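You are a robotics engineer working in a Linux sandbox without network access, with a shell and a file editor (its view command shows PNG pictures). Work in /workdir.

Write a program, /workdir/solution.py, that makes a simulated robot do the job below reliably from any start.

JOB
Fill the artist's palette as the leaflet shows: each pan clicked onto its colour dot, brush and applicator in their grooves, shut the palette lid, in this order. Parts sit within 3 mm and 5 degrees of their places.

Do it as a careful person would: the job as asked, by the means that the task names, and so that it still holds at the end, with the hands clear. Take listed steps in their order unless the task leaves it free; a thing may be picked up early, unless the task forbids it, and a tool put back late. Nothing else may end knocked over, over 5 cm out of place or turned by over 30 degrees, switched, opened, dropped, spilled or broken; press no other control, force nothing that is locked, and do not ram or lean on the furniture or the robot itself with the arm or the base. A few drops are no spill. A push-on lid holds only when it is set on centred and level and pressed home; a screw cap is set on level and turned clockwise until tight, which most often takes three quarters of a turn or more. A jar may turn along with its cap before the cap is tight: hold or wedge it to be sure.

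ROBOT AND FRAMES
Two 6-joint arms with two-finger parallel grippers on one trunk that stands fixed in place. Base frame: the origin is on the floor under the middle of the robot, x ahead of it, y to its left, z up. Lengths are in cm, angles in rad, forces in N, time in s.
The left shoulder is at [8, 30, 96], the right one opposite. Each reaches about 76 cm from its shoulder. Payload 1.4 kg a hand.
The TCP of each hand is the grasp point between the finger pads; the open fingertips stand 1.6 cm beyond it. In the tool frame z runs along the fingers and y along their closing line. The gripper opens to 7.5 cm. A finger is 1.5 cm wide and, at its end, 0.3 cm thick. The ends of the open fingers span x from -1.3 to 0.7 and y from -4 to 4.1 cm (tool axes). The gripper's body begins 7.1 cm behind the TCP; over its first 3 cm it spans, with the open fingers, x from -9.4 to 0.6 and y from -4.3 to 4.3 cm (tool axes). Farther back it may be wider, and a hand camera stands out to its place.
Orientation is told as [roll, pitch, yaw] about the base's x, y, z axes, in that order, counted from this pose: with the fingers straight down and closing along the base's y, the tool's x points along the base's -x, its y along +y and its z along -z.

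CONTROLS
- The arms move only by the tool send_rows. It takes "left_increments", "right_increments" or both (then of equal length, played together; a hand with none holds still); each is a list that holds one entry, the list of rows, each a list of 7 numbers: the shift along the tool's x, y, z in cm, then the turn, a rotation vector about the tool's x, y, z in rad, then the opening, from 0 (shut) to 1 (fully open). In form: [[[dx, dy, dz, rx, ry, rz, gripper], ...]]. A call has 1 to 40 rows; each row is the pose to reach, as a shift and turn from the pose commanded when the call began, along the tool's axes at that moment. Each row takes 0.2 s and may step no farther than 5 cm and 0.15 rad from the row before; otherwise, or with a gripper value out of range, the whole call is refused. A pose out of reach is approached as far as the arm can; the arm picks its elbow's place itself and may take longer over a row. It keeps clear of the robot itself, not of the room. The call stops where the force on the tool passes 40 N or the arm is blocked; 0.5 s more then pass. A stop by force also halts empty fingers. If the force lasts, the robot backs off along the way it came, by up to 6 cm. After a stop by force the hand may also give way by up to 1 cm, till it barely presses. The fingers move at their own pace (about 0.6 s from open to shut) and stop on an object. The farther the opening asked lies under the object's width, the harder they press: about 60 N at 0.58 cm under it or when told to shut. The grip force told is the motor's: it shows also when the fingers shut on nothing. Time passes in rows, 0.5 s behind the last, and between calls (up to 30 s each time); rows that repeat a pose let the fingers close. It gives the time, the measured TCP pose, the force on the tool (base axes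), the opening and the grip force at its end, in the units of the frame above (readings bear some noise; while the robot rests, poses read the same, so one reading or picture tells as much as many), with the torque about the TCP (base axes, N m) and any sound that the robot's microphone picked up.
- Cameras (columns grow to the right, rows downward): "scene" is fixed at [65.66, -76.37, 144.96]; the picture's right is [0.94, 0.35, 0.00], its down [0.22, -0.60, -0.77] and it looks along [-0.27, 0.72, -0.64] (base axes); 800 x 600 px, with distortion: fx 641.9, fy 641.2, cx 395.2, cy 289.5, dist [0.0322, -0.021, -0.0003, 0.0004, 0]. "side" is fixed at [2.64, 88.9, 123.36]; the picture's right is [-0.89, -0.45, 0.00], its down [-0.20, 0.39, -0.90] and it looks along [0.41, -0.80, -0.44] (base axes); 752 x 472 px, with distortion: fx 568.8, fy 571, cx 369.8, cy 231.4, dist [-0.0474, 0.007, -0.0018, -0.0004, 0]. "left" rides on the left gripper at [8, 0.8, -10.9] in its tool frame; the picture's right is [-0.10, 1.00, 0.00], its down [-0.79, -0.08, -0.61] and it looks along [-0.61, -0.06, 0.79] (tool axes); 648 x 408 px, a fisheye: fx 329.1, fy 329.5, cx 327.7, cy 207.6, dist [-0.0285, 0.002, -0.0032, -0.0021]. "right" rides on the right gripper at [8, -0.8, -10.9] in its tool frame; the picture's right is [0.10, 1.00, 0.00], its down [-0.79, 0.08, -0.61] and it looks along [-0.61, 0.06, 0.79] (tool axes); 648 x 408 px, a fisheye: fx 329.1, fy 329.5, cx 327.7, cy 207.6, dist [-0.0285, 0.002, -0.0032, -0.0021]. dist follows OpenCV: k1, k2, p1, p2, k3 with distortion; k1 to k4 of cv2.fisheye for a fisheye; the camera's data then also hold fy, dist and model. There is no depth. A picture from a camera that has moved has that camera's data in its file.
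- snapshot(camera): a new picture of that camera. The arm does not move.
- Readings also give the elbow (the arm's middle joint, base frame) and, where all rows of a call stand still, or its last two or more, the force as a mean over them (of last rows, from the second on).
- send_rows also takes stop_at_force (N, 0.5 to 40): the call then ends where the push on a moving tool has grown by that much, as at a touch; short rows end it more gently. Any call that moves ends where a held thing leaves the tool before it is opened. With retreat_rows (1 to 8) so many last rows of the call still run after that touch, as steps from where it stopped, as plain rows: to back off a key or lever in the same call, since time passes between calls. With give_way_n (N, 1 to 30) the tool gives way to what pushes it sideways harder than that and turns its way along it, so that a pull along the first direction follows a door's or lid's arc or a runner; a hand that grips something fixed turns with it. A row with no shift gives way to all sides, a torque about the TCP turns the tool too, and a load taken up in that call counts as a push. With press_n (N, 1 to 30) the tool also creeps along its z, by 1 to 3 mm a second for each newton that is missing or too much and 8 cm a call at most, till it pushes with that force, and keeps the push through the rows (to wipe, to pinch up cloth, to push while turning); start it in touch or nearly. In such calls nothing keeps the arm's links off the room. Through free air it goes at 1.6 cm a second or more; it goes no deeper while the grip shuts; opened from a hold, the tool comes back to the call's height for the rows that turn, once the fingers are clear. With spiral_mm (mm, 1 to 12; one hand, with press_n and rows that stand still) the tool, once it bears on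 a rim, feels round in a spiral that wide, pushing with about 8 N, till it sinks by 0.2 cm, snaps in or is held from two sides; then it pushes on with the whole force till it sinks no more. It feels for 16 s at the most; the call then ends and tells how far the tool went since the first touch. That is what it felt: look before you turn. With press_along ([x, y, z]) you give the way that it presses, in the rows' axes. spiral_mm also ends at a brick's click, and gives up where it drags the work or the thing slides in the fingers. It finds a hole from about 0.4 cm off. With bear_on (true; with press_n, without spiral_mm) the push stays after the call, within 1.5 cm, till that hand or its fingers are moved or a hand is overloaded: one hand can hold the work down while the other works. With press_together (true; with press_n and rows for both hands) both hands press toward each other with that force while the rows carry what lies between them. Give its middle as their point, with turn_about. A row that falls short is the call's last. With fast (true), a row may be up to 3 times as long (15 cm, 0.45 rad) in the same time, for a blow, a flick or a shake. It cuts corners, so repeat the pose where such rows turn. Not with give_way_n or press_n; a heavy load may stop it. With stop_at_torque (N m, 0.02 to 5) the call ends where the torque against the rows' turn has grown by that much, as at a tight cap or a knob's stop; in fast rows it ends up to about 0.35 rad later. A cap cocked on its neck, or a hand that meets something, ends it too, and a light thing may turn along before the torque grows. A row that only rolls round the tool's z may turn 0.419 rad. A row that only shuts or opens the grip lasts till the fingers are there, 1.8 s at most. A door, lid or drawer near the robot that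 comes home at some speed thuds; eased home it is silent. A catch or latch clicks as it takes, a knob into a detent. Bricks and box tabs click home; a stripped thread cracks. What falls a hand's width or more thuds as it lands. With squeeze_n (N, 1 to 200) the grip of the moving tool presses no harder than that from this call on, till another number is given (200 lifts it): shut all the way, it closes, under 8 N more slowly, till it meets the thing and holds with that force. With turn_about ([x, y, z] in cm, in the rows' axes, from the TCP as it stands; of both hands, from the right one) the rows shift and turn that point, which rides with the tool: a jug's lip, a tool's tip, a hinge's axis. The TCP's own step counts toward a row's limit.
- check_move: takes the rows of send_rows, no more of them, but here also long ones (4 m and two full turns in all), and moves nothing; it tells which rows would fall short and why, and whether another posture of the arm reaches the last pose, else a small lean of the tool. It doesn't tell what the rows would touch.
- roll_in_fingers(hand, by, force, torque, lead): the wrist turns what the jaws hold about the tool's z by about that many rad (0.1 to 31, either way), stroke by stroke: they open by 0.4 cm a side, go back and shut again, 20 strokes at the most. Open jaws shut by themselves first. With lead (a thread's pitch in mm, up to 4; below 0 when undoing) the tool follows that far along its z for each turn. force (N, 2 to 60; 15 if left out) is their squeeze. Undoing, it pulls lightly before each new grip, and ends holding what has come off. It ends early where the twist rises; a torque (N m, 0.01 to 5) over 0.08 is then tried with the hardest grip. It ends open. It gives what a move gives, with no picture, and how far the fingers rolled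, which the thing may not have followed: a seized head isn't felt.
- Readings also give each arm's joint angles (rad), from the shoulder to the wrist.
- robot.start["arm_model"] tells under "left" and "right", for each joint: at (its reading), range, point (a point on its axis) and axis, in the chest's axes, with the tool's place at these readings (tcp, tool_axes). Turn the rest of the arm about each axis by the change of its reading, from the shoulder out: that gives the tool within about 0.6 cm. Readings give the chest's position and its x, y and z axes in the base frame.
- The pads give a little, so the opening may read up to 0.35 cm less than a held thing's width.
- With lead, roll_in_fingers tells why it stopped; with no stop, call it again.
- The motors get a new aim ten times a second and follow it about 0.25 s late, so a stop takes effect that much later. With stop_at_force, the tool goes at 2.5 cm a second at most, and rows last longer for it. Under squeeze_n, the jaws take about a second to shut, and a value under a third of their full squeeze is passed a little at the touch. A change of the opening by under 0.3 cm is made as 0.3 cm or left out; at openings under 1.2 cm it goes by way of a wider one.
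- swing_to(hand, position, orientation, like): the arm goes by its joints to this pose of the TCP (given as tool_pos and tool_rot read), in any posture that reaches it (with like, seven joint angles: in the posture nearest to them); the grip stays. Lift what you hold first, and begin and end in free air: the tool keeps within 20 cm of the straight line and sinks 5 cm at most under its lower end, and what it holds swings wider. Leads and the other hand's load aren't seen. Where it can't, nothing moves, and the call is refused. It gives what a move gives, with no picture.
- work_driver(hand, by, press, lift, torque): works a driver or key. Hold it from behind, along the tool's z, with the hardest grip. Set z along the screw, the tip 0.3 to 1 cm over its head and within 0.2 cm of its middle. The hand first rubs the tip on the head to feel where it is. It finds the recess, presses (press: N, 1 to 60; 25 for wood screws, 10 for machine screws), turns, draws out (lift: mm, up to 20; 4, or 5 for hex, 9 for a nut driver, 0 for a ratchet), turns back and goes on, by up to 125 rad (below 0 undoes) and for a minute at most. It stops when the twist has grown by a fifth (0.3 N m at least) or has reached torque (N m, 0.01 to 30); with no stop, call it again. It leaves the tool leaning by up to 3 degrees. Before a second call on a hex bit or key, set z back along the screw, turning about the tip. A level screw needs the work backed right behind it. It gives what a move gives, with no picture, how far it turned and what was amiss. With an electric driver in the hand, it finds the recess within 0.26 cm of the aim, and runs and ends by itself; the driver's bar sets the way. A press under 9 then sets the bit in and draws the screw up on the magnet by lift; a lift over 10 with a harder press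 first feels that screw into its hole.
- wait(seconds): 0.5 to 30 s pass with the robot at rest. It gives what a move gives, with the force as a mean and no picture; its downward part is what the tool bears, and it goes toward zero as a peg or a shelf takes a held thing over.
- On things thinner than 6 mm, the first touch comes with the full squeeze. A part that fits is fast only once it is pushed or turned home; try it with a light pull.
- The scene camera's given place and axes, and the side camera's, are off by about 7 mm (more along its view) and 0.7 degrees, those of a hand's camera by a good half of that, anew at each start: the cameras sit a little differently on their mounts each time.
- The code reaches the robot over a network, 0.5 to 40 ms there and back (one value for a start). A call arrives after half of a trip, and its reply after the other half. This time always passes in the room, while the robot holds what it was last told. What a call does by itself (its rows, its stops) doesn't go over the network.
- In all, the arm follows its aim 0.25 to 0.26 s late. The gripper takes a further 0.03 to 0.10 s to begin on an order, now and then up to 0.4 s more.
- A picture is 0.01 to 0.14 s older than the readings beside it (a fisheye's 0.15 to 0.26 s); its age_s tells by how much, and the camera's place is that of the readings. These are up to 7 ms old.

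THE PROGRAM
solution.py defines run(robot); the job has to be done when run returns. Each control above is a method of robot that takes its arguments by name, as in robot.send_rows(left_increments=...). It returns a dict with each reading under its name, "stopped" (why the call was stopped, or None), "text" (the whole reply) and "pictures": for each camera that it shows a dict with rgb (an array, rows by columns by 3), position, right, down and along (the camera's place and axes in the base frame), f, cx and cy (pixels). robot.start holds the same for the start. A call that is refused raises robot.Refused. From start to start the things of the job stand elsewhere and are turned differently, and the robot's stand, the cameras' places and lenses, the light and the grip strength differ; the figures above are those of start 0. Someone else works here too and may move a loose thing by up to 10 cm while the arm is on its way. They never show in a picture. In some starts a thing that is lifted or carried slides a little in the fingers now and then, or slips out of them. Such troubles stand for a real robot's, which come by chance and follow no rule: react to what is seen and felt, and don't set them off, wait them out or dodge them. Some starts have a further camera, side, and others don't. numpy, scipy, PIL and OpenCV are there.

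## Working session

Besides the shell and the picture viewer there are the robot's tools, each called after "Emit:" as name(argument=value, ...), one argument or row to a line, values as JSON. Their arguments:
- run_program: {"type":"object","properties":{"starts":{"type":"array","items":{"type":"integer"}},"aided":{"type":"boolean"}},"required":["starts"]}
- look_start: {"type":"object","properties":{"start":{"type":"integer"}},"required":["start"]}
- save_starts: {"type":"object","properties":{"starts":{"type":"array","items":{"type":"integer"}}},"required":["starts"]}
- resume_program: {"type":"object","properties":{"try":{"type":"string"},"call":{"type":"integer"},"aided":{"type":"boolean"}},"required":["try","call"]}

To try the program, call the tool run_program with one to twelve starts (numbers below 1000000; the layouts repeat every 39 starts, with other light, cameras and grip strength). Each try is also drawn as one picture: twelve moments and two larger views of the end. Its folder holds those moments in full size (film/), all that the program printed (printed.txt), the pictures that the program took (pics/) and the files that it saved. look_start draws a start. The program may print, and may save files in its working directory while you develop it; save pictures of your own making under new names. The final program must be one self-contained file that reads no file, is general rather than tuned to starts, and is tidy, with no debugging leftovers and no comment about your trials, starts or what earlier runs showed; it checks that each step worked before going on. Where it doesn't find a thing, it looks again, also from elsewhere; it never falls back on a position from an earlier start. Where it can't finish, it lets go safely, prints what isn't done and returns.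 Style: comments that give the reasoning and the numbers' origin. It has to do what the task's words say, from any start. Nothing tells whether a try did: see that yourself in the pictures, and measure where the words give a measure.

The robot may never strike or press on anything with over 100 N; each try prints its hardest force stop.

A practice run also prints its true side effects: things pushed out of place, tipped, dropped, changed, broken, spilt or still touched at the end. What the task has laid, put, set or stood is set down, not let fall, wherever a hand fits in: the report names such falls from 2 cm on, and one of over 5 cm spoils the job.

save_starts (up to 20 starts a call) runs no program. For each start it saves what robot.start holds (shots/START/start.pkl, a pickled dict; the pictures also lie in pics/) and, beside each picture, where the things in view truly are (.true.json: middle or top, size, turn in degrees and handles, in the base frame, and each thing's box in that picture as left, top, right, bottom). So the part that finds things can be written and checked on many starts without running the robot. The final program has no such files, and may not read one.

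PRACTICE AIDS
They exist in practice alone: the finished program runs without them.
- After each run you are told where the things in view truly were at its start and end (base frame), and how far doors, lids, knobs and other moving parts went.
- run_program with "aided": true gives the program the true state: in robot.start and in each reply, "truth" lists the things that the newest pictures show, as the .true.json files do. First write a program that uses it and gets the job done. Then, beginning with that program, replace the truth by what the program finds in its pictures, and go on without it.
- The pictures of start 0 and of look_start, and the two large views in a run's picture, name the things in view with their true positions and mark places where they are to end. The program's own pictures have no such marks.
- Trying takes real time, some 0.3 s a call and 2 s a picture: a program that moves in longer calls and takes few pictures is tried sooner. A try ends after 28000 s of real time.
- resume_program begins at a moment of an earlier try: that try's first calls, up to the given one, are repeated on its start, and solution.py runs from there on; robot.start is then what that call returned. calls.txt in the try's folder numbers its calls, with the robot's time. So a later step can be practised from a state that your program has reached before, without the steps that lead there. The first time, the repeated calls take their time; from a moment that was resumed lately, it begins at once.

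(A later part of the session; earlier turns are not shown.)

```bash
cd /workdir; cat w/src/f_job.py w/src/z_run.py
```

```text
# --------------------------------------------------------------------- the job

# The palette may stand anywhere on the table before the robot; this is the middle of the search.
SEARCH_MIDDLE, SEARCH_REACH = np.array([45.0, 15.0, 75.4]), 22
CALIBRATION_VIEWS = 10
HOVER = 0.3         # of a held part's underside over the palette while it is lined up


class Job:
    def __init__(self, robot):
        self.robot = robot
        self.parts = [Part(*entry) for entry in LEAFLET]
        self.arms = [Arm(robot, side) for side in BASES]
        self.room = None
        self.working = None             # the arm that is out of its parking place
        self.fixed_cameras = {}         # name: place, axes and colour cast
        self.lost_at = None             # where the hand was at the last setback
        self.troubled = False           # whether a setback has yet to be cleared up

    # ---- getting ready

    def prepare(self):
        for arm in self.arms:
            tcp, axes = arm.command
            arm.send(inverse(np.r_[tcp[:2], 7.0], axes)[None])      # as high as the hands start, over everything
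            arm.swing(*self.parking(arm))
        origin = self.find_palette()
        dev(f"origin {origin}")  #dev
        self.room = Room(origin, self.parts)
        for arm in self.arms:
            arm.model = Calibration(arm.side, origin)
            arm.pose = self.parking_pose(arm)
        views = [view for arm in self.arms for view in self.calibrate(arm)]
        self.adopt_fixed_cameras(origin)
        leaflet = locate_leaflet(views, self.parts)
        if leaflet:
            self.room.leaflet = leaflet_box(*leaflet)
        self.search(self.parts, views + self.fixed_views())

    @staticmethod
    def parking(arm):
        """High up and turned outward, clear of the other arm and of the scene camera's view."""
        heading = rot(2, 0.85 if arm.side == "left" else -0.85)
        return heading @ [24.0, 0, 4.0], heading @ FINGERS_DOWN

    def parking_pose(self, arm):
        tcp, axes = self.parking(arm)
        return np.r_[arm.model.base + tcp + axes @ TIP, np.arctan2(tcp[1], tcp[0]), 0, 0]

    def use(self, arm):
        """Park the arm that was at work, if it is not this one."""
        if self.working not in (None, arm):
            self.working.move(self.room.way(self.working, self.parking_pose(self.working)))
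        self.working = arm

    def find_palette(self):
        """The palette's origin in the base frame, to a centimetre or two."""
        def pictures():
            fixed = [name for name in ("scene", "side") if name in self.robot.start["pictures"]]
            for name in fixed:
                yield self.robot.start["pictures"][name]
                yield self.robot.snapshot(camera=name)["pictures"][name]
            for arm, inward in zip(self.arms, (-1, 1)):
                for heading in (0.3, 0.8):
                    arm.swing(rot(2, inward * heading) @ [20, 0, 6.0], rot(2, inward * heading) @ FINGERS_DOWN)
                    picture = self.robot.snapshot(camera=arm.side)["pictures"][arm.side]
                    arm.swing(*self.parking(arm))
                    yield picture

        for picture in pictures():
            view, score = search_palette(as_told(picture, SEARCH_MIDDLE), self.parts, SEARCH_REACH, [0], [0])
            dev(f"palette score {score:.2f}")  #dev
            if score > 0.55:
                return picture["position"] - view.position
        raise Setback("no camera shows the palette")

    def adopt_fixed_cameras(self, origin):
        """Place the fixed cameras that show the palette by it, which takes out most of their error."""
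        for name in ("scene", "side"):
            if name in self.robot.start["pictures"]:
                picture = self.robot.snapshot(camera=name)["pictures"][name]
                view, score = search_palette(as_told(picture, origin), self.parts, 4, [0], [0])
                if score > 0.5:
                    self.fixed_cameras[name] = view.position, view.axes, colour_cast(view)

    def fixed_views(self):
        return [View(balanced(self.robot.snapshot(camera=name)["pictures"][name], cast), position, axes)
                for name, (position, axes, cast) in self.fixed_cameras.items()]

    def lookouts(self, arm, targets, margin):
        """Random free poses, and how sharply the hand's camera would show the targets from each."""
        radius, heading, z, turn, tilt = self.room.random.uniform(
            [18, -1.5, 4, -1.6, -0.35], [60, 1.5, 20, 1.6, 0.7], (4000, 5)).T
        base = arm.model.stand()[0]
        poses = np.stack([base[0] + radius * np.cos(heading), base[1] + radius * np.sin(heading), z,
                          heading + turn, tilt, 0 * z], -1)
        poses = poses[within(TABLE, poses, 3)]
        poses = poses[self.room.clearance(arm, poses, FULL_OPENING) > margin]
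        blank = arm.view(self.robot.start["pictures"][arm.side], arm.q, FULL_OPENING)
        views = (View(blank.picture, *arm.model.camera(q), blank.hidden) for q in arm.model.joints(poses))
        return poses, np.array([self.sharpness(view, targets) for view in views])

    def sharpness(self, view, points):
        """Pixels per cm with which a view shows points; the lid's frame and pane halve their worth."""
        shown = view.shows(view.project(points)) & (unit(view.position - points)[:, 2] > 0.4)
        shown &= ~self.room.hides(view.position, points)
        return shown * sharpness(view, points) / (1 + hidden_by(lid_box(self.room.lid), view.position, points))

    def look_from(self, arm, pose, margin=0.9):
        """The view from a pose; None if no way leads there."""
        self.use(arm)
        arm.opening = FULL_OPENING
        try:
            way = self.room.way(arm, raised(pose, 1.2), margin)
        except Setback:
            return None
        arm.settle(pose, way)
        return arm.look()

    def sight_palette(self, view, spread=(0.15, 0.003), reaches=(4, 3, 2, 2)):
        """The view as the palette's edges correct it, and its fix; a wider search if they aren't in place."""
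        fixed, step, covariance, share = fit_palette(view, self.parts, np.array(spread), reaches)
        if share < 0.65:
            dev(f"  share {share:.2f}, searching")  #dev
            found, _ = search_palette(view, self.parts, 5, (-1.5, 0, 1.5), np.radians([-6, -3, 0, 3, 6]))
            found = fit_palette(found, self.parts, np.array([1, 0.06]), (10, 8, 5, 3, 2))[0]
            fixed, step, covariance, share = fit_palette(found, self.parts, np.array([1, 0.06]), (3, 2, 2))
            view = found
        dev(f"  palette share {share:.2f}", 2)  #dev
        return (fixed, (view.moved(step), covariance)) if share >= 0.65 else (None, None)

    def calibrate(self, arm):
        """Look at the palette in very different postures. Gives the views, for the search for parts."""
        wells = np.array([part.home[:3] for part in self.parts])
        poses, sharp = self.lookouts(arm, wells, 2.5)
        worth = np.minimum(sharp, 9).mean(1)
        poses = poses[worth > 0.6 * np.sort(worth)[-20]]
        postures = arm.model.joints(poses) * [2, 1.5, 1.5, 1, 1, 0.6]
        novelty = np.full(len(poses), 9.0)
        taken = []
        for _ in range(3 * CALIBRATION_VIEWS):
            # The first moves may be off by 4 cm, so they keep that far from everything.
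            margin = max(1.5, 5.0 - 1.2 * len(arm.model.fixes))
            room = self.room.clearance(arm, poses, FULL_OPENING)
            best = np.argmax(np.where(room > margin, novelty, 0) + 0.01 * room - 0.3 * np.abs(poses[:, 4]) * (not taken))
            novelty = np.minimum(novelty, np.linalg.norm(postures - postures[best], axis=1))
            view = self.look_from(arm, poses[best], margin)
            if view is None:
                continue
            taken.append((view.picture, arm.q, arm.gap))
            _, fix = self.sight_palette(view, (0.5, 0.03), (8, 5, 3, 2, 2))
            if fix:
                dev(f"  cal {arm.side} {poses[best]} off {fix[0].position - view.position} {np.degrees(turn_vector(fix[0].axes @ view.axes.T))}")  #dev
                arm.model.add(arm.q, *fix)
            if len(arm.model.fixes) == CALIBRATION_VIEWS:
                break
        else:
            raise Setback(f"the {arm.side} camera does not show the palette clearly")
        tips = locate_fingertips([View(picture, *arm.model.mount()) for picture, _, _ in taken], FULL_OPENING)
        if tips is None:
            raise Setback(f"the {arm.side} camera does not show the fingertips")
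        arm.model.tips = taken[0][0], tips
        arm.model.fit()
        dev_model(arm)  #dev
        arm.cast = np.median([colour_cast(arm.view(*shot)) for shot in taken], 0)
        return [arm.view(*shot) for shot in taken]

    # ---- finding parts

    def sightings(self, view, area=TABLE, strays=()):
        """The loose parts that a view shows on the table, and the strays among them on the palette."""
        found = find_parts(view, [part for part in self.parts if not part.done], area)
        if strays:
            found += find_parts(view, strays, FIXTURE, on_palette=True)
        for sighting in found:
            # The fixed cameras are placed to 7 mm only, so a hand's camera has the better word.
            sighting.quality *= 1 if view.picture["model"] == "fisheye" else 0.45
        return [s for s in found if not self.room.hides(view.position, s.place[:3] + UP)
                and all(distance_to(p.kind.body, p.home, s.place) > -0.6 for p in self.parts
                        if p.done and p.kind is s.kind and mismatch(s.tone, p, s.shade) < 3.5)]

    def note(self, sightings, last_places, wanted):
        """Update the parts' places. One that isn't wanted is moved only on the word of a good sighting."""
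        named = name_sightings(sightings, last_places)
        for part, sighting in named.items():
            if part in wanted or sighting.quality > 5:
                part.place = sighting.place
        return named

    def search(self, wanted, views, near=None):
        """Find these parts: in the given views, then from wherever most of the unseen table shows."""
        cells = grid(np.add(TABLE, [2, -9, 2, -2]), TABLE_Z + 1, 3.0).reshape(-1, 3)
        unseen = np.ones(len(cells))
        if near is not None:
            apart = np.linalg.norm((cells - near[:3])[:, :2], axis=1)
            unseen = 0.02 + np.exp(-0.5 * (apart / 8) ** 2) + 5 * (apart < 3)
        last_places = {part: part.place for part in self.parts if not part.done}
        strays = wanted if near is not None and within(FIXTURE, near, 12) else ()
        found, options = [], None

        def chance(sharp):
            return np.clip((sharp - 2.5) / 5, 0, 0.7)

        for looks in range(16):
            for view in views:
                found += self.sightings(view, strays=strays)
                unseen *= 1 - chance(self.sharpness(view, cells)) * (view.picture["model"] == "fisheye")
            named = self.note(found, last_places, wanted)
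            missing = [part for part in wanted if part not in named or named[part].quality < 3.5 - 0.5 * looks]
            dev(f"search: missing {[(p.name, p in named) for p in missing]} unseen {unseen.sum():.0f}")  #dev
            if not missing:
                break
            if looks == 0:
                for part in missing:
                    if part in named:       # glimpsed: a closer look is due
                        unseen += 10 * (np.linalg.norm(cells - part.place[:3], axis=1) < 3)
                options = {arm: self.lookouts(arm, cells, 1.5) for arm in self.arms}
            gains = {arm: chance(sharp) @ unseen * (1.2 if arm is self.working else 1)
                     for arm, (_, sharp) in options.items()}
            arm = max(gains, key=lambda a: gains[a].max())
            poses, sharp = options[arm]
            views = list(filter(None, [self.look_from(arm, poses[gains[arm].argmax()])]))
            sharp[gains[arm].argmax()] = 0
            if looks % 5 == 1:
                views += self.fixed_views()
        for part in wanted:
            if part not in named:
                part.place = None
        dev_parts(self)  #dev

    def spot(self, arm, part):
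        """Look for a part under the hand, and farther if it is gone. Gives how far off it lay."""
        view, before = arm.look(), part.place
        x, y = before[:2]
        last_places = {other: other.place for other in self.parts if not other.done}
        # Whatever has been put beside it is noted too, so that the fingers keep clear of it.
        found = self.sightings(view, (x - 9, x + 9, y - 9, y + 9))
        found += filter(None, [confirm(view, part, before, expected=True)])
        if part not in self.note(found, last_places, [part]):
            dev(f"  spot: {part.name} not there")  #dev
            self.search([part], [view], before)
            return np.inf
        period = 2 * np.pi if part.kind is BRUSH else np.pi
        part.place[3] = before[3] + (0 if part.kind.body.round else wrap(part.place[3] - before[3], period))
        dev(f"  spot moved {part.place - before} {dev_truth(part, part.place)}", 1 + (np.linalg.norm(part.place - before) < 0.5))  #dev
        return np.linalg.norm((part.place - before) * [1, 1, 0, part.kind.lever])

    # ---- moving parts

    def fill(self, part):
        """Bring one part into its well, starting over from where it lies after each setback."""
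        self.room.whim = 0.0
        vain_searches = 0
        for _ in range(20):
            try:
                self.recover()
                if part.place is None:
                    self.search([part], [], self.lost_at)
                    vain_searches += part.place is None
                else:
                    self.advance(part)
            except (Setback, self.robot.Refused) as setback:
                print(f"{part.name}: {setback}")
                dev(f"SETBACK {part.name}: {setback}")  #dev
                self.troubled = True
                self.room.whim += 0.7
            if part.done:
                return
            if vain_searches == 3:
                raise Setback(f"the {part.name} is nowhere to be seen")
        raise Setback(f"the {part.name} could not be placed")

    def advance(self, part):
        """Do the next thing that brings a part nearer to its well."""
        leg = self.room.with_lid(LID_OPEN).next_leg(self.arms, part)
        if leg:
            return self.carry(part, *leg) if self.room.lid == LID_OPEN else self.swing_lid(LID_OPEN)
        # It lies behind the lid or too far out. A grip is surer than a push, and
        # the less the lid has to be raised for either, the better.
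        rooms = [self.room] + [self.room.with_lid(lid) for lid in LID_STAYS if lid < self.room.lid - 0.1]
        for room in rooms:
            leg = room.next_leg(self.arms, part)
            if leg:
                return self.carry(part, *leg) if room is self.room else self.swing_lid(room.lid)
        for margin, partway in ((0.6, False), (0.4, True), (0.1, True)):
            for room in rooms:
                push = room.rake(self.arms, part, margin, partway)
                if push:
                    return self.rake(part, *push) if room is self.room else self.swing_lid(room.lid)
        raise Setback("it lies out of reach")

    def recover(self):
        """After a setback, set down what is still held, right where the hand is, and lift the hand clear."""
        arm = self.working
        if not self.troubled or arm is None:
            return
        self.lost_at = arm.pose = arm.actual()
        if len(arm.load) and arm.gap > 0.5:
            corners = arm.pose[:3] + (arm.load - TIP) @ pose_axes(arm.pose).T
            floor = 0 if within(FIXTURE, corners).any() else TABLE_Z
            arm.move(line(arm.pose, raised(arm.pose, min(0, floor - corners[:, 2].min())), 0.4))
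        self.release(arm, min(FULL_OPENING, arm.gap + 1))
        if not arm.in_step:
            self.use(None)
            arm.swing(*self.parking(arm))
        self.troubled = False

    def rake(self, part, arm, poses):
        """Push a part along the table. A close look comes first, lest the finger land on its rim."""
        dev(f"{part.name}: {arm.side} rakes {poses[0]} by {(poses[-1] - poses[0])[:2]} lid {np.degrees(self.room.lid):.0f}")  #dev
        before = part.place
        self.search([part], [], before)
        if part.place is None or np.linalg.norm((part.place - before)[:2]) > 0.4:
            return
        self.use(arm)
        arm.opening = 0
        arm.settle(poses[0], self.room.way(arm, raised(poses[0], 1.5)), rise=1.5, tolerance=0.2)
        dev_shot(arm)  #dev
        back = poses[-1] + 0.6 * (poses[0] - poses[1])
        part.place = part.place + np.r_[poses[-1, :3] - poses[1, :3], 0]
        arm.move([*line(poses[0], poses[-1], 0.3), poses[-1], poses[-1]])
        dev(f"  raked, tip off {(arm.actual() - arm.pose)[:3]}")  #dev
        dev_shot(arm)  #dev
        arm.move([back, *line(back, raised(back, 1.5), 0.5)])
        expected = part.place  #dev
        self.search([part], [], part.place)
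        dev(f"  part off {None if part.place is None else part.place - expected}")  #dev

    def carry(self, part, arm, pick, place, drop):
        """Take a part with the pose pick and set it down at a place with the pose drop."""
        kind, turn = part.kind, pick[3] - part.place[3]
        width, skew = float(grip_width(kind, turn)), 0 if kind.body.round else wrap(turn, np.pi / 2)
        dev(f"{part.name}: {arm.side} {pick[:2].round()} tilt {np.degrees(pick[4]):.0f} to {'home' if place is part.home else place[:2]} t={arm.clock:.0f}")  #dev
        self.use(arm)
        from_palette = within(FIXTURE, part.place)
        arm.opening = open_for(width, skew)
        above = raised(pick, TRAVEL_Z - pick[2])
        arm.settle(raised(above, -0.6), self.room.way(arm, above), rise=0.6)
        if self.spot(arm, part) > 1.0:
            return
        pick = self.room.facing(arm, grip_pose(kind, part.place, turn, pick[4]))
        if self.room.clearance(arm, raised(pick, np.array([0, 1.2])), arm.opening, part).min() < -0.35:
            return                      # something now lies where a finger was to go
        arm.settle(pick, rise=1.6, tolerance=0.15, lever=2)
        arm.grip(0)
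        self.check_grip(arm, width, skew)
        # The pads centre the part and square it to their faces; along them it stays where it lay.
        miss = (arm.actual() - pick)[:3] @ rot(2, pick[3]) * [1, 0, 1]
        dev(f"  gripped gap {arm.gap} miss {miss}", 2)  #dev
        corners = put(kind.body.outline(1.5)[0], part.place + [0, 0, 0, skew])
        arm.load = (corners - pick[:3]) @ pose_axes(pick) + TIP
        part.place = None
        drop = drop + np.r_[rot(2, drop[3]) @ miss, 0, 0, 0]
        arm.move(line(pick, raised(pick, TRAVEL_Z + 0.4 - pick[2]), 0.8))
        way = self.room.way(arm, raised(drop, TRAVEL_Z - drop[2]))
        if place is part.home:
            self.insert(arm, part, drop, way, width)
        else:
            arm.settle(raised(drop, 0.4), way, rise=TRAVEL_Z - drop[2] - 0.4)
            self.check_grip(arm, width, skew)
            arm.move(line(arm.pose, raised(drop, -0.4 if from_palette else -0.15), 0.2))
            self.release(arm, open_for(width, skew))
            part.place = place.copy()

    def check_grip(self, arm, width, skew=0.0):
        # The pads give by up to 0.35 cm.
        if not width - 0.45 < arm.gap < width + 0.25 + 2 * abs(skew):
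            raise Setback(f"the fingers are {arm.gap:.1f} cm apart, not {width:.1f}")

    def release(self, arm, opening):
        arm.grip(opening)
        arm.load = np.zeros((0, 3))
        arm.move(line(arm.pose, raised(arm.pose, max(0.5, TRAVEL_Z + 0.5 - arm.pose[2])), 0.6))

    def insert(self, arm, part, seat, way, width):
        """Line a held part up with its well in pictures that show both, then lower it in."""
        kind, lift = part.kind, WELL_DEPTH + HOVER
        pose = raised(seat, lift)
        # The part's middle and yaw, from the fingertips and in the hand's level axes.
        held = np.r_[(part.home[:3] - seat[:3]) @ rot(2, seat[3]), part.home[3] - seat[3]]
        arm.settle(pose, way, rise=TRAVEL_Z - pose[2], tolerance=0.3)
        for attempt in range(5):
            self.check_grip(arm, width)
            now = arm.actual()
            expected = np.r_[now[:3] + rot(2, now[3]) @ held[:3], now[3] + held[3]]
            view = arm.look()
            if kind.pan:
                place, share = fit_part(view, part, expected, (0.3, 0.3, 0.06, 0.01), (10, 6, 3, 2, 2))
            else:
                place, share = slide_stick(view, part, expected, 2.0)
            if share < (0.3 if kind.pan else 8):
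                place = expected
            held = np.r_[(place[:3] - now[:3]) @ rot(2, now[3]), place[3] - now[3]]
            view.hide(np.concatenate([put(kind.body.outline(0.8)[0], place, z) for z in (0, kind.height)]))
            # Where a picture fails, the calibration alone is good to about a millimetre.
            fixed = self.sight_palette(view)[0] or view
            turn = fixed.axes @ view.axes.T
            seen = np.r_[fixed.position + turn @ (place[:3] - view.position), place[3] + turn_vector(turn)[2]]
            error = (part.home + [0, 0, lift, 0] - seen) * [1, 1, 1, kind.lever > 0]
            dev(f"  align {attempt} err {error * [1, 1, 1, 57.3]} share {share:.2f} inhand {np.r_[(place - expected)[:3] @ rot(2, now[3]), 57.3 * (place - expected)[3]]} model {seen - place} {dev_truth(part, seen)}", 1 + (share > 0.4 and np.linalg.norm(place - expected) < 0.3))  #dev
            dev_held(arm, part, expected, place, seen)  #dev
            # The rims lead in by half a millimetre more than the wells' own room.
            if np.linalg.norm(error * [1, 1, 0, kind.lever]) < 0.06 + 0.015 * attempt:
                break
            pose = np.r_[place[:3] + error[:3] + rot(2, error[3]) @ (now[:3] - place[:3]), now[3] + error[3], now[4:]]
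            arm.settle(pose, tolerance=0.05, lever=kind.lever)
        drop = lift - error[2]
        arm.heard = []
        arm.move([*line(arm.pose, raised(arm.pose, -drop - 0.1), 0.2), raised(arm.pose, -drop - 0.1)])
        dev(f"  lowered by {(arm.actual() - now)[:3]} of {drop:.2f} heard {arm.heard[-1]} F {arm.force}", 2)  #dev
        self.release(arm, width + 0.9)
        part.place = part.home + [0, 0, 0.1, 0]
        self.press_home(arm, part, seat)

    def press_home(self, arm, part, seat):
        """See that a part lies in its well, then press it down with the shut fingertips."""
        kind = part.kind
        view = arm.look()
        rims = View(view.picture, view.position, view.axes, view.hidden.copy())
        rims.hide(np.concatenate([put(kind.body.outline(0.8, 0.3)[0], part.home, z) for z in (0.5, kind.height + 0.3)]))
        fixed = self.sight_palette(rims)[0] or view
        fixed.hidden = view.hidden
        part.place, share = fit_part(fixed, part, part.place, (0.3, 0.3, 0.02, 0.03), (8, 5, 3, 2))
        error = (part.place - part.home) * [1, 1, 0, kind.lever]
        dev(f"  released after {DEV['held'][-1]['k'] - [h['k'] for h in DEV['held'] if h['name'] == part.name][0] + 1}: err {error} share {share:.2f} {dev_truth(part, part.place)}", 1 + (np.linalg.norm(error) < 0.15 and share > 0.5))  #dev
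        if np.linalg.norm(error) > 0.3:
            part.place[2] = ON_PALETTE_Z
            raise Setback(f"it lies {np.linalg.norm(error):.1f} cm off its well")
        arm.opening = 0
        arm.settle(raised(seat, kind.height - TIP_HEIGHT + 0.4), rise=1.2)
        arm.move(line(arm.pose, raised(arm.pose, -0.45), 0.2))
        before = arm.actual()  #dev
        for force in (16, 23, 30) if kind.pan else (8,):
            arm.push(force)
            dev(f"  push {force} heard {''.join(arm.heard)} at {before[:3] - part.home[:3]} moved {(arm.actual() - before)[:3]}", 1 + (force <= 16))  #dev
            if not kind.pan or "snap" in "".join(arm.heard):
                part.done, part.place = True, part.home
                break
        arm.move(line(arm.pose, raised(arm.pose, TRAVEL_Z + 0.5 - arm.pose[2]), 0.8))
        if not part.done:
            part.place[2] = ON_PALETTE_Z
            raise Setback("it did not click")

    # ---- the lid

    def stroke_lid(self, goal):
        """Lead the lid toward an angle with one stroke, and see where it has got to."""
        arm, reached, poses = self.room.lid_stroke(self.arms, goal)
        dev(f"lid {np.degrees(self.room.lid):.0f} to {np.degrees(reached):.0f}: {arm.side} {poses[0]}")  #dev
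        self.use(arm)
        arm.opening = CAGE
        arm.move(self.room.way(arm, backed_off(poses[0], 5)))
        arm.move([*line(arm.pose, poses[0], 0.8), poses[0], *poses, *[poses[-1]] * 3])
        self.room.lid = reached
        dev_shot(arm)  #dev
        arm.move(line(arm.pose, backed_off(arm.pose, 5), 0.3))
        self.see_lid(arm)

    def see_lid(self, arm):
        """Find the lid's angle; if the clasp does not show, look where it should be and where it may have fallen."""
        views = [arm.look(), *self.fixed_views()]
        for angle in (self.room.lid, self.room.lid, 0, LID_OPEN, np.pi / 2, None):
            seen = locate_lid(views)
            if seen is not None:
                self.room.lid = LID_OPEN if seen > LID_OPEN - 0.1 else max(seen, 0)
                return
            if angle is not None:
                poses, sharp = self.lookouts(arm, on_lid(CLASP + np.outer([-3, 0, 3], [0, 1, 0]), angle), 3)
                views += filter(None, [self.look_from(arm, poses[sharp.min(1).argmax()], 2)])
        raise Setback("no camera shows the lid's clasp")

    def swing_lid(self, goal):
        """Stand the lid at an angle that the hinge holds, or lay it back on its stop."""
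        for _ in range(5):
            if self.room.lid < LID_STAYS[-1] / 2:
                raise Setback("the lid has fallen shut")
            if abs(goal - self.room.lid) < 0.1:
                return
            # The lid trails the middle between the fingers by 1 to 7 degrees.
            self.stroke_lid(goal - 0.06 * (goal < self.room.lid))
        raise Setback("the lid does not follow the fingers")

    def shut_lid(self):
        """Lower the lid on a finger, and draw that out when it is all but down."""
        for _ in range(4):
            try:
                self.recover()
                if self.room.lid > LID_STAYS[-1] / 2:
                    self.swing_lid(min(self.room.lid, LID_STAYS[-2]))
                    self.stroke_lid(0.05)
                else:
                    self.see_lid(self.working)
                if self.room.lid < 0.07:
                    return
            except (Setback, self.robot.Refused) as setback:
                print(f"lid: {setback}")
                dev(f"SETBACK lid: {setback}")  #dev
                self.troubled = True
        raise Setback("the lid is not seen to be shut")
def run(robot):
    job = Job(robot)
    try:
        job.prepare()
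        for part in job.parts:
            job.fill(part)
        job.shut_lid()
        job.use(None)
    except (Setback, robot.Refused) as setback:
        print("Stopped:", setback)
        dev(f"STOPPED {setback}")  #dev
    except Exception:  #dev
        dev(traceback.format_exc())  #dev
    finally:  #dev
        dev_save(job)  #dev
```

```bash
cd /workdir; cat w/src/d_arm.py; cat w/devlib.py; cat w/p8.py; cat w/e3.py
```

```text
# ------------------------------------------------------------------------ arms

# A pose is x, y, z of the point between the fingertips, then yaw, tilt and roll.
# With yaw along the arm's heading, tilt leans the fingers outward, which lengthens
# the reach; the closing line stays level as long as roll is zero.
TIP = np.array([0.0, 0.0, 1.6])
POSE_WEIGHTS = np.array([1, 1, 1, 25, 25, 25])     # about how far a rad moves the wrist
FULL_OPENING = 7.5
# The joints stick by up to half a degree. Those that a descent does not turn are
# swung this far before each stop, so that they always stick on the same side.
SWING = np.array([0.016, 0, 0, 0, 0.016, 0.016])
STIFFNESS = np.array([8000, 7500, 7500, 1200, 1200, 1000])     # N cm per rad, from pushes on the table


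def pose_axes(poses):
    return rot(2, poses[..., 3]) @ rot(1, -poses[..., 4]) @ FINGERS_DOWN @ rot(2, poses[..., 5])


def raised(pose, height):
    return pose + np.multiply.outer(height, [0, 0, 1, 0, 0, 0])


def span(a, b):
    return np.linalg.norm((b - a) * POSE_WEIGHTS, axis=-1)


def line(a, b, step):
    """Poses from a (left out) to b, at most step apart."""
    return np.linspace(a, b, 1 + max(1, int(np.ceil(span(a, b) / step - 1e-6))))[1:]


def weight_moments(q):
    """The moments (N m) of the arm's own weight about joints 2 to 5, for rough link masses."""
    a, b, c = link_pitches(q)
    hand = rot(1, c) @ rot(0, q[..., 4]) @ rot(2, q[..., 5]) @ (np.array([-4, 0, -11]) - WRIST)
    wrist = 1.15 * WRIST_LINK * np.sin(c) + 0.75 * hand[..., 0]
    elbow = wrist + 2.11 * FOREARM * np.sin(b)
    return 0.0981 * np.stack([elbow + 3.25 * UPPER_ARM * np.sin(a), elbow, wrist, -0.75 * hand[..., 1] * np.cos(c)], -1)


class Calibration:
    """Where an arm's hand and camera truly are for given joint readings."""

    # The unknowns and their spread: joint offsets, the base's shift and lean,
    # the camera's shift and turn on its mount, and the sag per N m of joints 2 to 5.
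    SPREAD = np.r_[[0.05] * 6, 2, 2, 2, 0.008, 0.02, [0.4] * 3, [0.007] * 3, 0.001, 0.002, 0.005, 0.01]
    USUAL_SAG = np.array([0.0007, 0, 0.01, 0.021])

    def __init__(self, side, origin):
        self.base = BASES[side] - origin
        sign = 1 if side == "left" else -1          # the mount is as the robot's description gives it
        along = unit(np.array([-0.609, -0.06 * sign, 0.791]))
        right = unit(np.cross(along, [1, 0.098 * sign, 0]))
        self.nominal = np.array([8.01, 0.8 * sign, -10.97]), np.stack([right, np.cross(along, right), along], 1)
        self.x = np.zeros(len(self.SPREAD))
        self.fixes = []                 # joint readings, camera place and axes, weights
        self.tips = None                # a picture, and the open fingertips' pixels in it

    def sag(self, q):
        return np.insert(weight_moments(q) * (self.USUAL_SAG + self.x[17:]), [0, 4], 0, axis=-1)

    def stand(self):
        return self.base + self.x[6:9], turn_matrix(np.r_[self.x[9:11], 0])

    def mount(self):
        """The camera's place and axes in tool axes."""
        return self.nominal[0] + self.x[11:14], turn_matrix(self.x[14:17]) @ self.nominal[1]

    def tool(self, q):
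        base, lean = self.stand()
        tcp, axes = forward(q + self.x[:6] + self.sag(q + self.x[:6]))
        return base + tcp @ lean.T, lean @ axes

    def camera(self, q):
        (tcp, axes), (place, turn) = self.tool(q), self.mount()
        return tcp + axes @ place, axes @ turn

    def eyes(self, poses):
        """Where the camera is at these poses."""
        return poses[..., :3] + pose_axes(poses) @ (self.mount()[0] - TIP)

    def joints(self, poses):
        """The joint readings at which the hand truly has these poses."""
        base, lean = self.stand()
        axes = pose_axes(poses)
        q = inverse((poses[..., :3] - axes @ TIP - base) @ lean, lean.T @ axes)
        return q - self.sag(q) - self.x[:6]

    def add(self, q, view, covariance):
        """Take in where a picture of the palette put the camera, and fit all anew."""
        # Play in the gears leaves 0.3 mm and 0.001 rad that no model explains.
        covariance = covariance + np.diag(np.repeat([0.03, 0.001], 3) ** 2)
        self.fixes.append((q, view.position, view.axes, np.linalg.inv(np.linalg.cholesky(covariance))))
        self.fit()

    def fit(self):
        q, positions, axes, weights = (np.array(a) for a in zip(*self.fixes))

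        def misses(scaled):
            self.x = scaled * self.SPREAD
            position, turn = self.camera(q)
            errors = np.c_[positions - position, turn_vector(axes @ turn.transpose(0, 2, 1))]
            tips = []
            if self.tips:
                tips = View(self.tips[0], *self.mount()).project(fingertips(FULL_OPENING)) - self.tips[1]
            return np.r_[np.einsum("nij,nj->ni", weights, errors).ravel(), np.ravel(tips), scaled]

        self.x = least_squares(misses, self.x / self.SPREAD, loss="soft_l1", f_scale=2, x_scale="jac").x * self.SPREAD


class Arm:
    """Moves one arm to true poses, and keeps track of what it was last told."""

    def __init__(self, robot, side):
        self.robot, self.side = robot, side
        self.model = None               # set once the palette is found
        self.pose = None                # the pose last aimed at
        self.opening = FULL_OPENING
        self.load = np.zeros((0, 3))    # the corners of what it holds, in tool axes
        self.lag = np.zeros(6)          # how far the joints stop short after a slow descent
        self.heard = []
        self.in_step = True             # whether the command below is exactly the robot's
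        self.cast = np.ones(3)          # its camera's colour cast
        self.read(robot.start)
        self.command = forward(self.q)

    def read(self, reply):
        axes = Rotation.from_euler("xyz", reply[self.side + "_tool_rot"]).as_matrix() @ FINGERS_DOWN
        self.q = inverse(reply[self.side + "_tool_pos"] - BASES[self.side], axes)
        self.gap = reply[self.side + "_opening"]
        self.heard.append(str(reply.get("heard", "")))
        dev_reply(self, reply)  #dev

    def actual(self):
        """The pose last aimed at, with the position and yaw that the joints have truly reached."""
        tcp, axes = self.model.tool(self.q)
        turned = turn_vector(axes @ pose_axes(self.pose).T)[2]
        return np.r_[tcp + axes @ TIP, self.pose[3] + turned, self.pose[4:]]

    def swing(self, tcp, axes):
        """Go to a reading given outright, which also makes the command known exactly."""
        angles = Rotation.from_matrix(axes @ FINGERS_DOWN).as_euler("xyz")
        self.read(self.robot.swing_to(hand=self.side, position=(tcp + BASES[self.side]).tolist(),
                                      orientation=angles.tolist()))
        self.command, self.in_step = (tcp, axes), True

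    def send(self, joints, **options):
        """Play rows of joint angles. A stop leaves the hand where the robot has put it."""
        path = np.concatenate([inverse(*self.command)[None], joints])
        tcp, axes = forward(path)
        # Split what is longer than a row may be: 5 cm and 0.15 rad, less a reserve.
        sizes = np.maximum(np.linalg.norm(np.diff(tcp, axis=0), axis=1) / 4,
                           np.linalg.norm(turn_vector(axes[:-1].transpose(0, 2, 1) @ axes[1:]), axis=1) / 0.125)
        joints = np.concatenate([np.linspace(a, b, 2 + int(size))[1:] for a, b, size in zip(path, path[1:], sizes)])
        # Twenty rows turn by less than pi, so the rows' rotation vectors stay continuous.
        for chunk in np.array_split(joints, 1 + (len(joints) - 1) // 20):
            (tcp, axes), (last_tcp, last_axes) = forward(chunk), self.command
            rows = np.c_[(tcp - last_tcp) @ last_axes, turn_vector(last_axes.T @ axes),
                         np.full(len(chunk), min(1, self.opening / FULL_OPENING))]
            reply = self.robot.send_rows(**{self.side + "_increments": [rows.tolist()]}, **options)
            self.read(reply)
            self.command = tcp[-1], axes[-1]
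            trouble = reply["stopped"] or next((reply[key] for key in reply if "out of reach" in key), None)
            if trouble:
                self.command, self.in_step = forward(self.q), False
                raise Setback(f"the {self.side} arm did not get there: {trouble}")

    def move(self, poses, **options):
        self.send(self.model.joints(np.array(poses)) + self.lag, **options)
        self.pose = poses[-1]

    def grip(self, opening, squeeze=25):
        """Open or shut; a row that does nothing else lasts till the fingers are there."""
        self.opening = opening
        self.send(inverse(*self.command)[None], squeeze_n=squeeze)

    def settle(self, pose, way=(), rise=1.2, tolerance=np.inf, lever=0.0):
        """Come down slowly on a pose, after these poses, and hop till it is met within tolerance.

        Friction stops the joints some millimetres short, but by the same amount
        each time if they arrive in the same way, so the shortfall is added on.
        An error in yaw counts as it shows at this lever from the fingertips.
        """
        aim = self.model.joints(pose)
        for _ in range(5):
            steps = int(np.ceil(rise / 0.25))
            descent = self.model.joints(raised(pose, rise * np.r_[[1] * 5, np.linspace(1, 0, steps + 1)[1:], 0, 0]))
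            descent[:5] -= np.outer([0.5, 1, 1, 0.6, 0.25], SWING)
            before = list(way) if len(way) else line(self.pose, raised(pose, rise), 1.5)
            self.send(np.r_[self.model.joints(np.array(before)), descent] + self.lag)
            self.pose, way = pose, ()
            shortfall = np.clip(aim - self.q, -0.015, 0.015)
            self.lag = np.clip(self.lag + shortfall, -0.03, 0.03)
            dev(f"  settle err {(self.actual() - pose)[:4] * [1, 1, 1, 57.3]} lag {np.degrees(self.lag)}", 2)  #dev
            if np.linalg.norm((self.actual() - pose)[:4] * [1, 1, 0.6, lever]) < tolerance:
                break

    def push(self, force):
        """Press straight down, by 3 N a row, and ease off again. The joints act as springs."""
        rest = inverse(*self.command)
        tcp, axes = forward(rest + 1e-4 * np.eye(7, 6, -1))
        heights = (tcp + axes @ TIP)[:, 2]
        full = rest - force * (heights[1:] - heights[0]) / 1e-4 / STIFFNESS
        steps = int(np.ceil(force / 3))
        self.send(np.r_[np.linspace(rest, full, steps + 1)[1:], [full, full], np.linspace(full, rest, steps // 2 + 2)])

    def view(self, picture, q, gap):
        """A picture of this arm's camera, placed by the calibration, with the hand masked."""
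        picture = balanced(picture, self.cast)
        in_hand = View(picture, *self.model.mount())
        # Until the fingertips are located, the mount's error shifts them by some 15 pixels.
        for piece in [*finger_pieces(gap), RAIL]:
            in_hand.hide(piece, 5 if self.model.tips else 16)
        return View(picture, *self.model.camera(q), in_hand.hidden)

    def look(self):
        picture = self.robot.snapshot(camera=self.side)["pictures"][self.side]
        dev_picture(self, picture)  #dev
        # A held part's face shows right up to the pads, so the mask keeps back from them.
        return self.view(picture, self.q, self.gap + (0.9 if len(self.load) else 0))


import pickle, time, traceback
np.set_printoptions(linewidth=200, suppress=True, precision=2)
DEV = dict(log=[], truth={}, n=0, held=[], t0=time.time(), origin=None)
DEVJOB = []
def dev(text, level=1):
    print(('~' if level > 1 else '') + text, file=open('dev.txt', 'a'))
def dev_reply(arm, reply):
    arm.clock = reply['clock']; arm.force = reply[arm.side + '_contact_force']
    if reply.get('heard') and 'snap' not in str(reply['heard']): dev(f"HEARD {reply['heard']} t={arm.clock}")
    if reply.get('stopped'): dev(f"STOP {reply['text'][:400]}")
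def dev_picture(arm, picture):
    DEV['log'].append(dict(side=arm.side, q=arm.q, gap=arm.gap, x=arm.model.x.copy(), base=arm.model.base, pose=arm.pose, t=arm.clock, load=len(arm.load),
                           parts=[(None if p.place is None else p.place.copy(), p.done) for p in DEVJOB[0].parts] if DEVJOB else None,
                           truth={k: (t['centre'], t['yaw'], t.get('tilt')) for k, t in DEV['truth'].items()},
                           picture=dict(picture, rgb=cv2.imencode('.png', picture['rgb'])[1])))
    dev(f"  picture {len(DEV['log']) - 1} t={arm.clock:.0f} real={time.time() - DEV['t0']:.0f}", 2)
class DevRobot:
    def __init__(s, r): s.r = r; s.Refused = r.Refused; s.start = r.start; s.note(r.start)
    def note(s, rep):
        for t in rep.get('truth') or []: DEV['truth'][t['name']] = t
        return rep
    def __getattr__(s, k): return lambda **kw: s.note(getattr(s.r, k)(**kw))
def dev_name(p): return {'brush': 'palette brush', 'applicator': 'shadow applicator'}.get(p.name, p.name.replace(' pan', ' eye shadow pan').replace('blusher', 'blusher pan'))
def dev_truth(part, place):
    t = DEV['truth'].get(dev_name(part))
    if t is None or DEV['origin'] is None: return ''
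    e = place[:3] + DEV['origin'] + part.kind.height / 2 * UP - t['centre']
    a = '' if part.kind.body.round else f" a{np.degrees(wrap(place[3] - np.radians(t['yaw']), np.pi)):.1f}"
    return f"[vs truth {e}{a} tilt {t.get('tilt')}]"
def dev_model(arm):
    m = arm.model; x = m.x
    DEV['origin'] = np.r_[np.round(((BASES[arm.side] - m.base)[:2] - [3.25, 4.75]) / 5) * 5 + [3.25, 4.75], 75.4]
    q, p, a, w = (np.array(v) for v in zip(*m.fixes)); pc, ac = m.camera(q); e = p - pc; r = turn_vector(a @ ac.transpose(0, 2, 1))
    tip = e + np.cross(r, m.tool(q)[0] - pc)
    dev(f"model {arm.side} off {np.degrees(x[:6])} base {m.stand()[0] + DEV['origin'] - BASES[arm.side]} lean {np.degrees(x[9:11])} mount {x[11:14]} {np.degrees(x[14:17])} sag {np.degrees(x[17:] + m.USUAL_SAG)}\n   resid tip {tip.std(0)} rot {np.degrees(r.std(0))} tips {(View(m.tips[0], *m.mount()).project(fingertips(7.5)) - m.tips[1]).ravel()}")
def dev_parts(job):
    dev('parts: ' + '; '.join(f"{p.name} {None if p.place is None else p.place[:2].round(1)}" for p in job.parts if not p.done), 2)
    dev('parts off: ' + '; '.join(f"{p.name} {dev_truth(p, p.place)}" for p in job.parts if not p.done and p.place is not None and dev_name(p) in DEV['truth']
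        and np.linalg.norm(p.place[:2] + DEV['origin'][:2] - DEV['truth'][dev_name(p)]['centre'][:2]) > .35))
def dev_held(arm, part, expected, place, seen):
    DEV['held'].append(dict(k=len(DEV['log']) - 1, name=part.name, expected=expected, place=place, seen=seen, cast=arm.cast, truth=DEV['truth'].get(dev_name(part))))
def dev_state(job):
    return dict(parts=[(p.place, p.done) for p in job.parts], leaflet=job.room and job.room.leaflet, lid=job.room and job.room.lid,
                arms={a.side: dict(cast=a.cast, x=a.model and a.model.x, base=a.model and a.model.base, fixes=a.model and a.model.fixes) for a in job.arms})
def dev_save(job):
    dev(f"END t={max(a.clock for a in job.arms):.0f} real={time.time() - DEV['t0']:.0f} done {sum(p.done for p in job.parts)} pictures {len(DEV['log'])}")
    pickle.dump(dict(DEV, state=dev_state(job)), open('dev.pkl', 'wb'))
_init = Job.__init__
def _newinit(self, robot): _init(self, robot); DEVJOB[:] = [self]
Job.__init__ = _newinit
def dev_true_place(part):
    t = DEV['truth'].get(dev_name(part))
    return None if t is None else np.r_[np.array(t['centre'][:2]) - DEV['origin'][:2], TABLE_Z, np.radians(t['yaw'])]
def dev_note(**k): pass
def dev_shot(arm):
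    if DEV.get('shots'): arm.robot.snapshot(camera='scene'); arm.look()
from off import *
from multiprocessing import Pool
def job(st):
    o,parts,room,arms=world(st); J=Job.__new__(Job); J.room=room; J.arms=arms; J.parts=parts; txt=[]; t0=time.time()
    def carry(part,arm,pick,place,drop):
        if place is part.home: part.done=True; tl.append(np.degrees(pick[4]))
        else: txt.append(f'relay{np.degrees(pick[4]):.0f}'+('' if part.kind.body.round else f'/{np.degrees(wrap(pick[3]-part.place[3],np.pi/2)):.0f}'))
        part.place=place.copy()
    def slide(part,arm,poses):
        txt.append(f'[{part.name} {part.place[:2].round()} {arm.side[0]} rake {(poses[-1]-poses[0])[:2].round()} {np.degrees(poses[0,3:]).round()}]'); part.place=part.place+np.r_[(poses[-1]-poses[1])[:3],0]
    def swing(g): room.lid=g; txt.append(f'LID{np.degrees(g):.0f}')
    J.carry,J.rake,J.swing_lid=carry,slide,swing; tl=[]
    for p in parts:
        for _ in range(9):
            if p.place is None or p.done: break
            try: J.advance(p)
            except Setback as s: txt.append(f'FAIL {p.name} {p.place[:2].round()}'); break
        p.place=p.home; p.done=True
    return f'{st} {time.time()-t0:.0f}s tilt{max(tl):.0f} '+' '.join(txt)
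if __name__=='__main__':
    for t in Pool(2).imap(job,[int(a) for a in sys.argv[1:]] or range(39)): print(t,flush=True)
DEV['shots']=True
```

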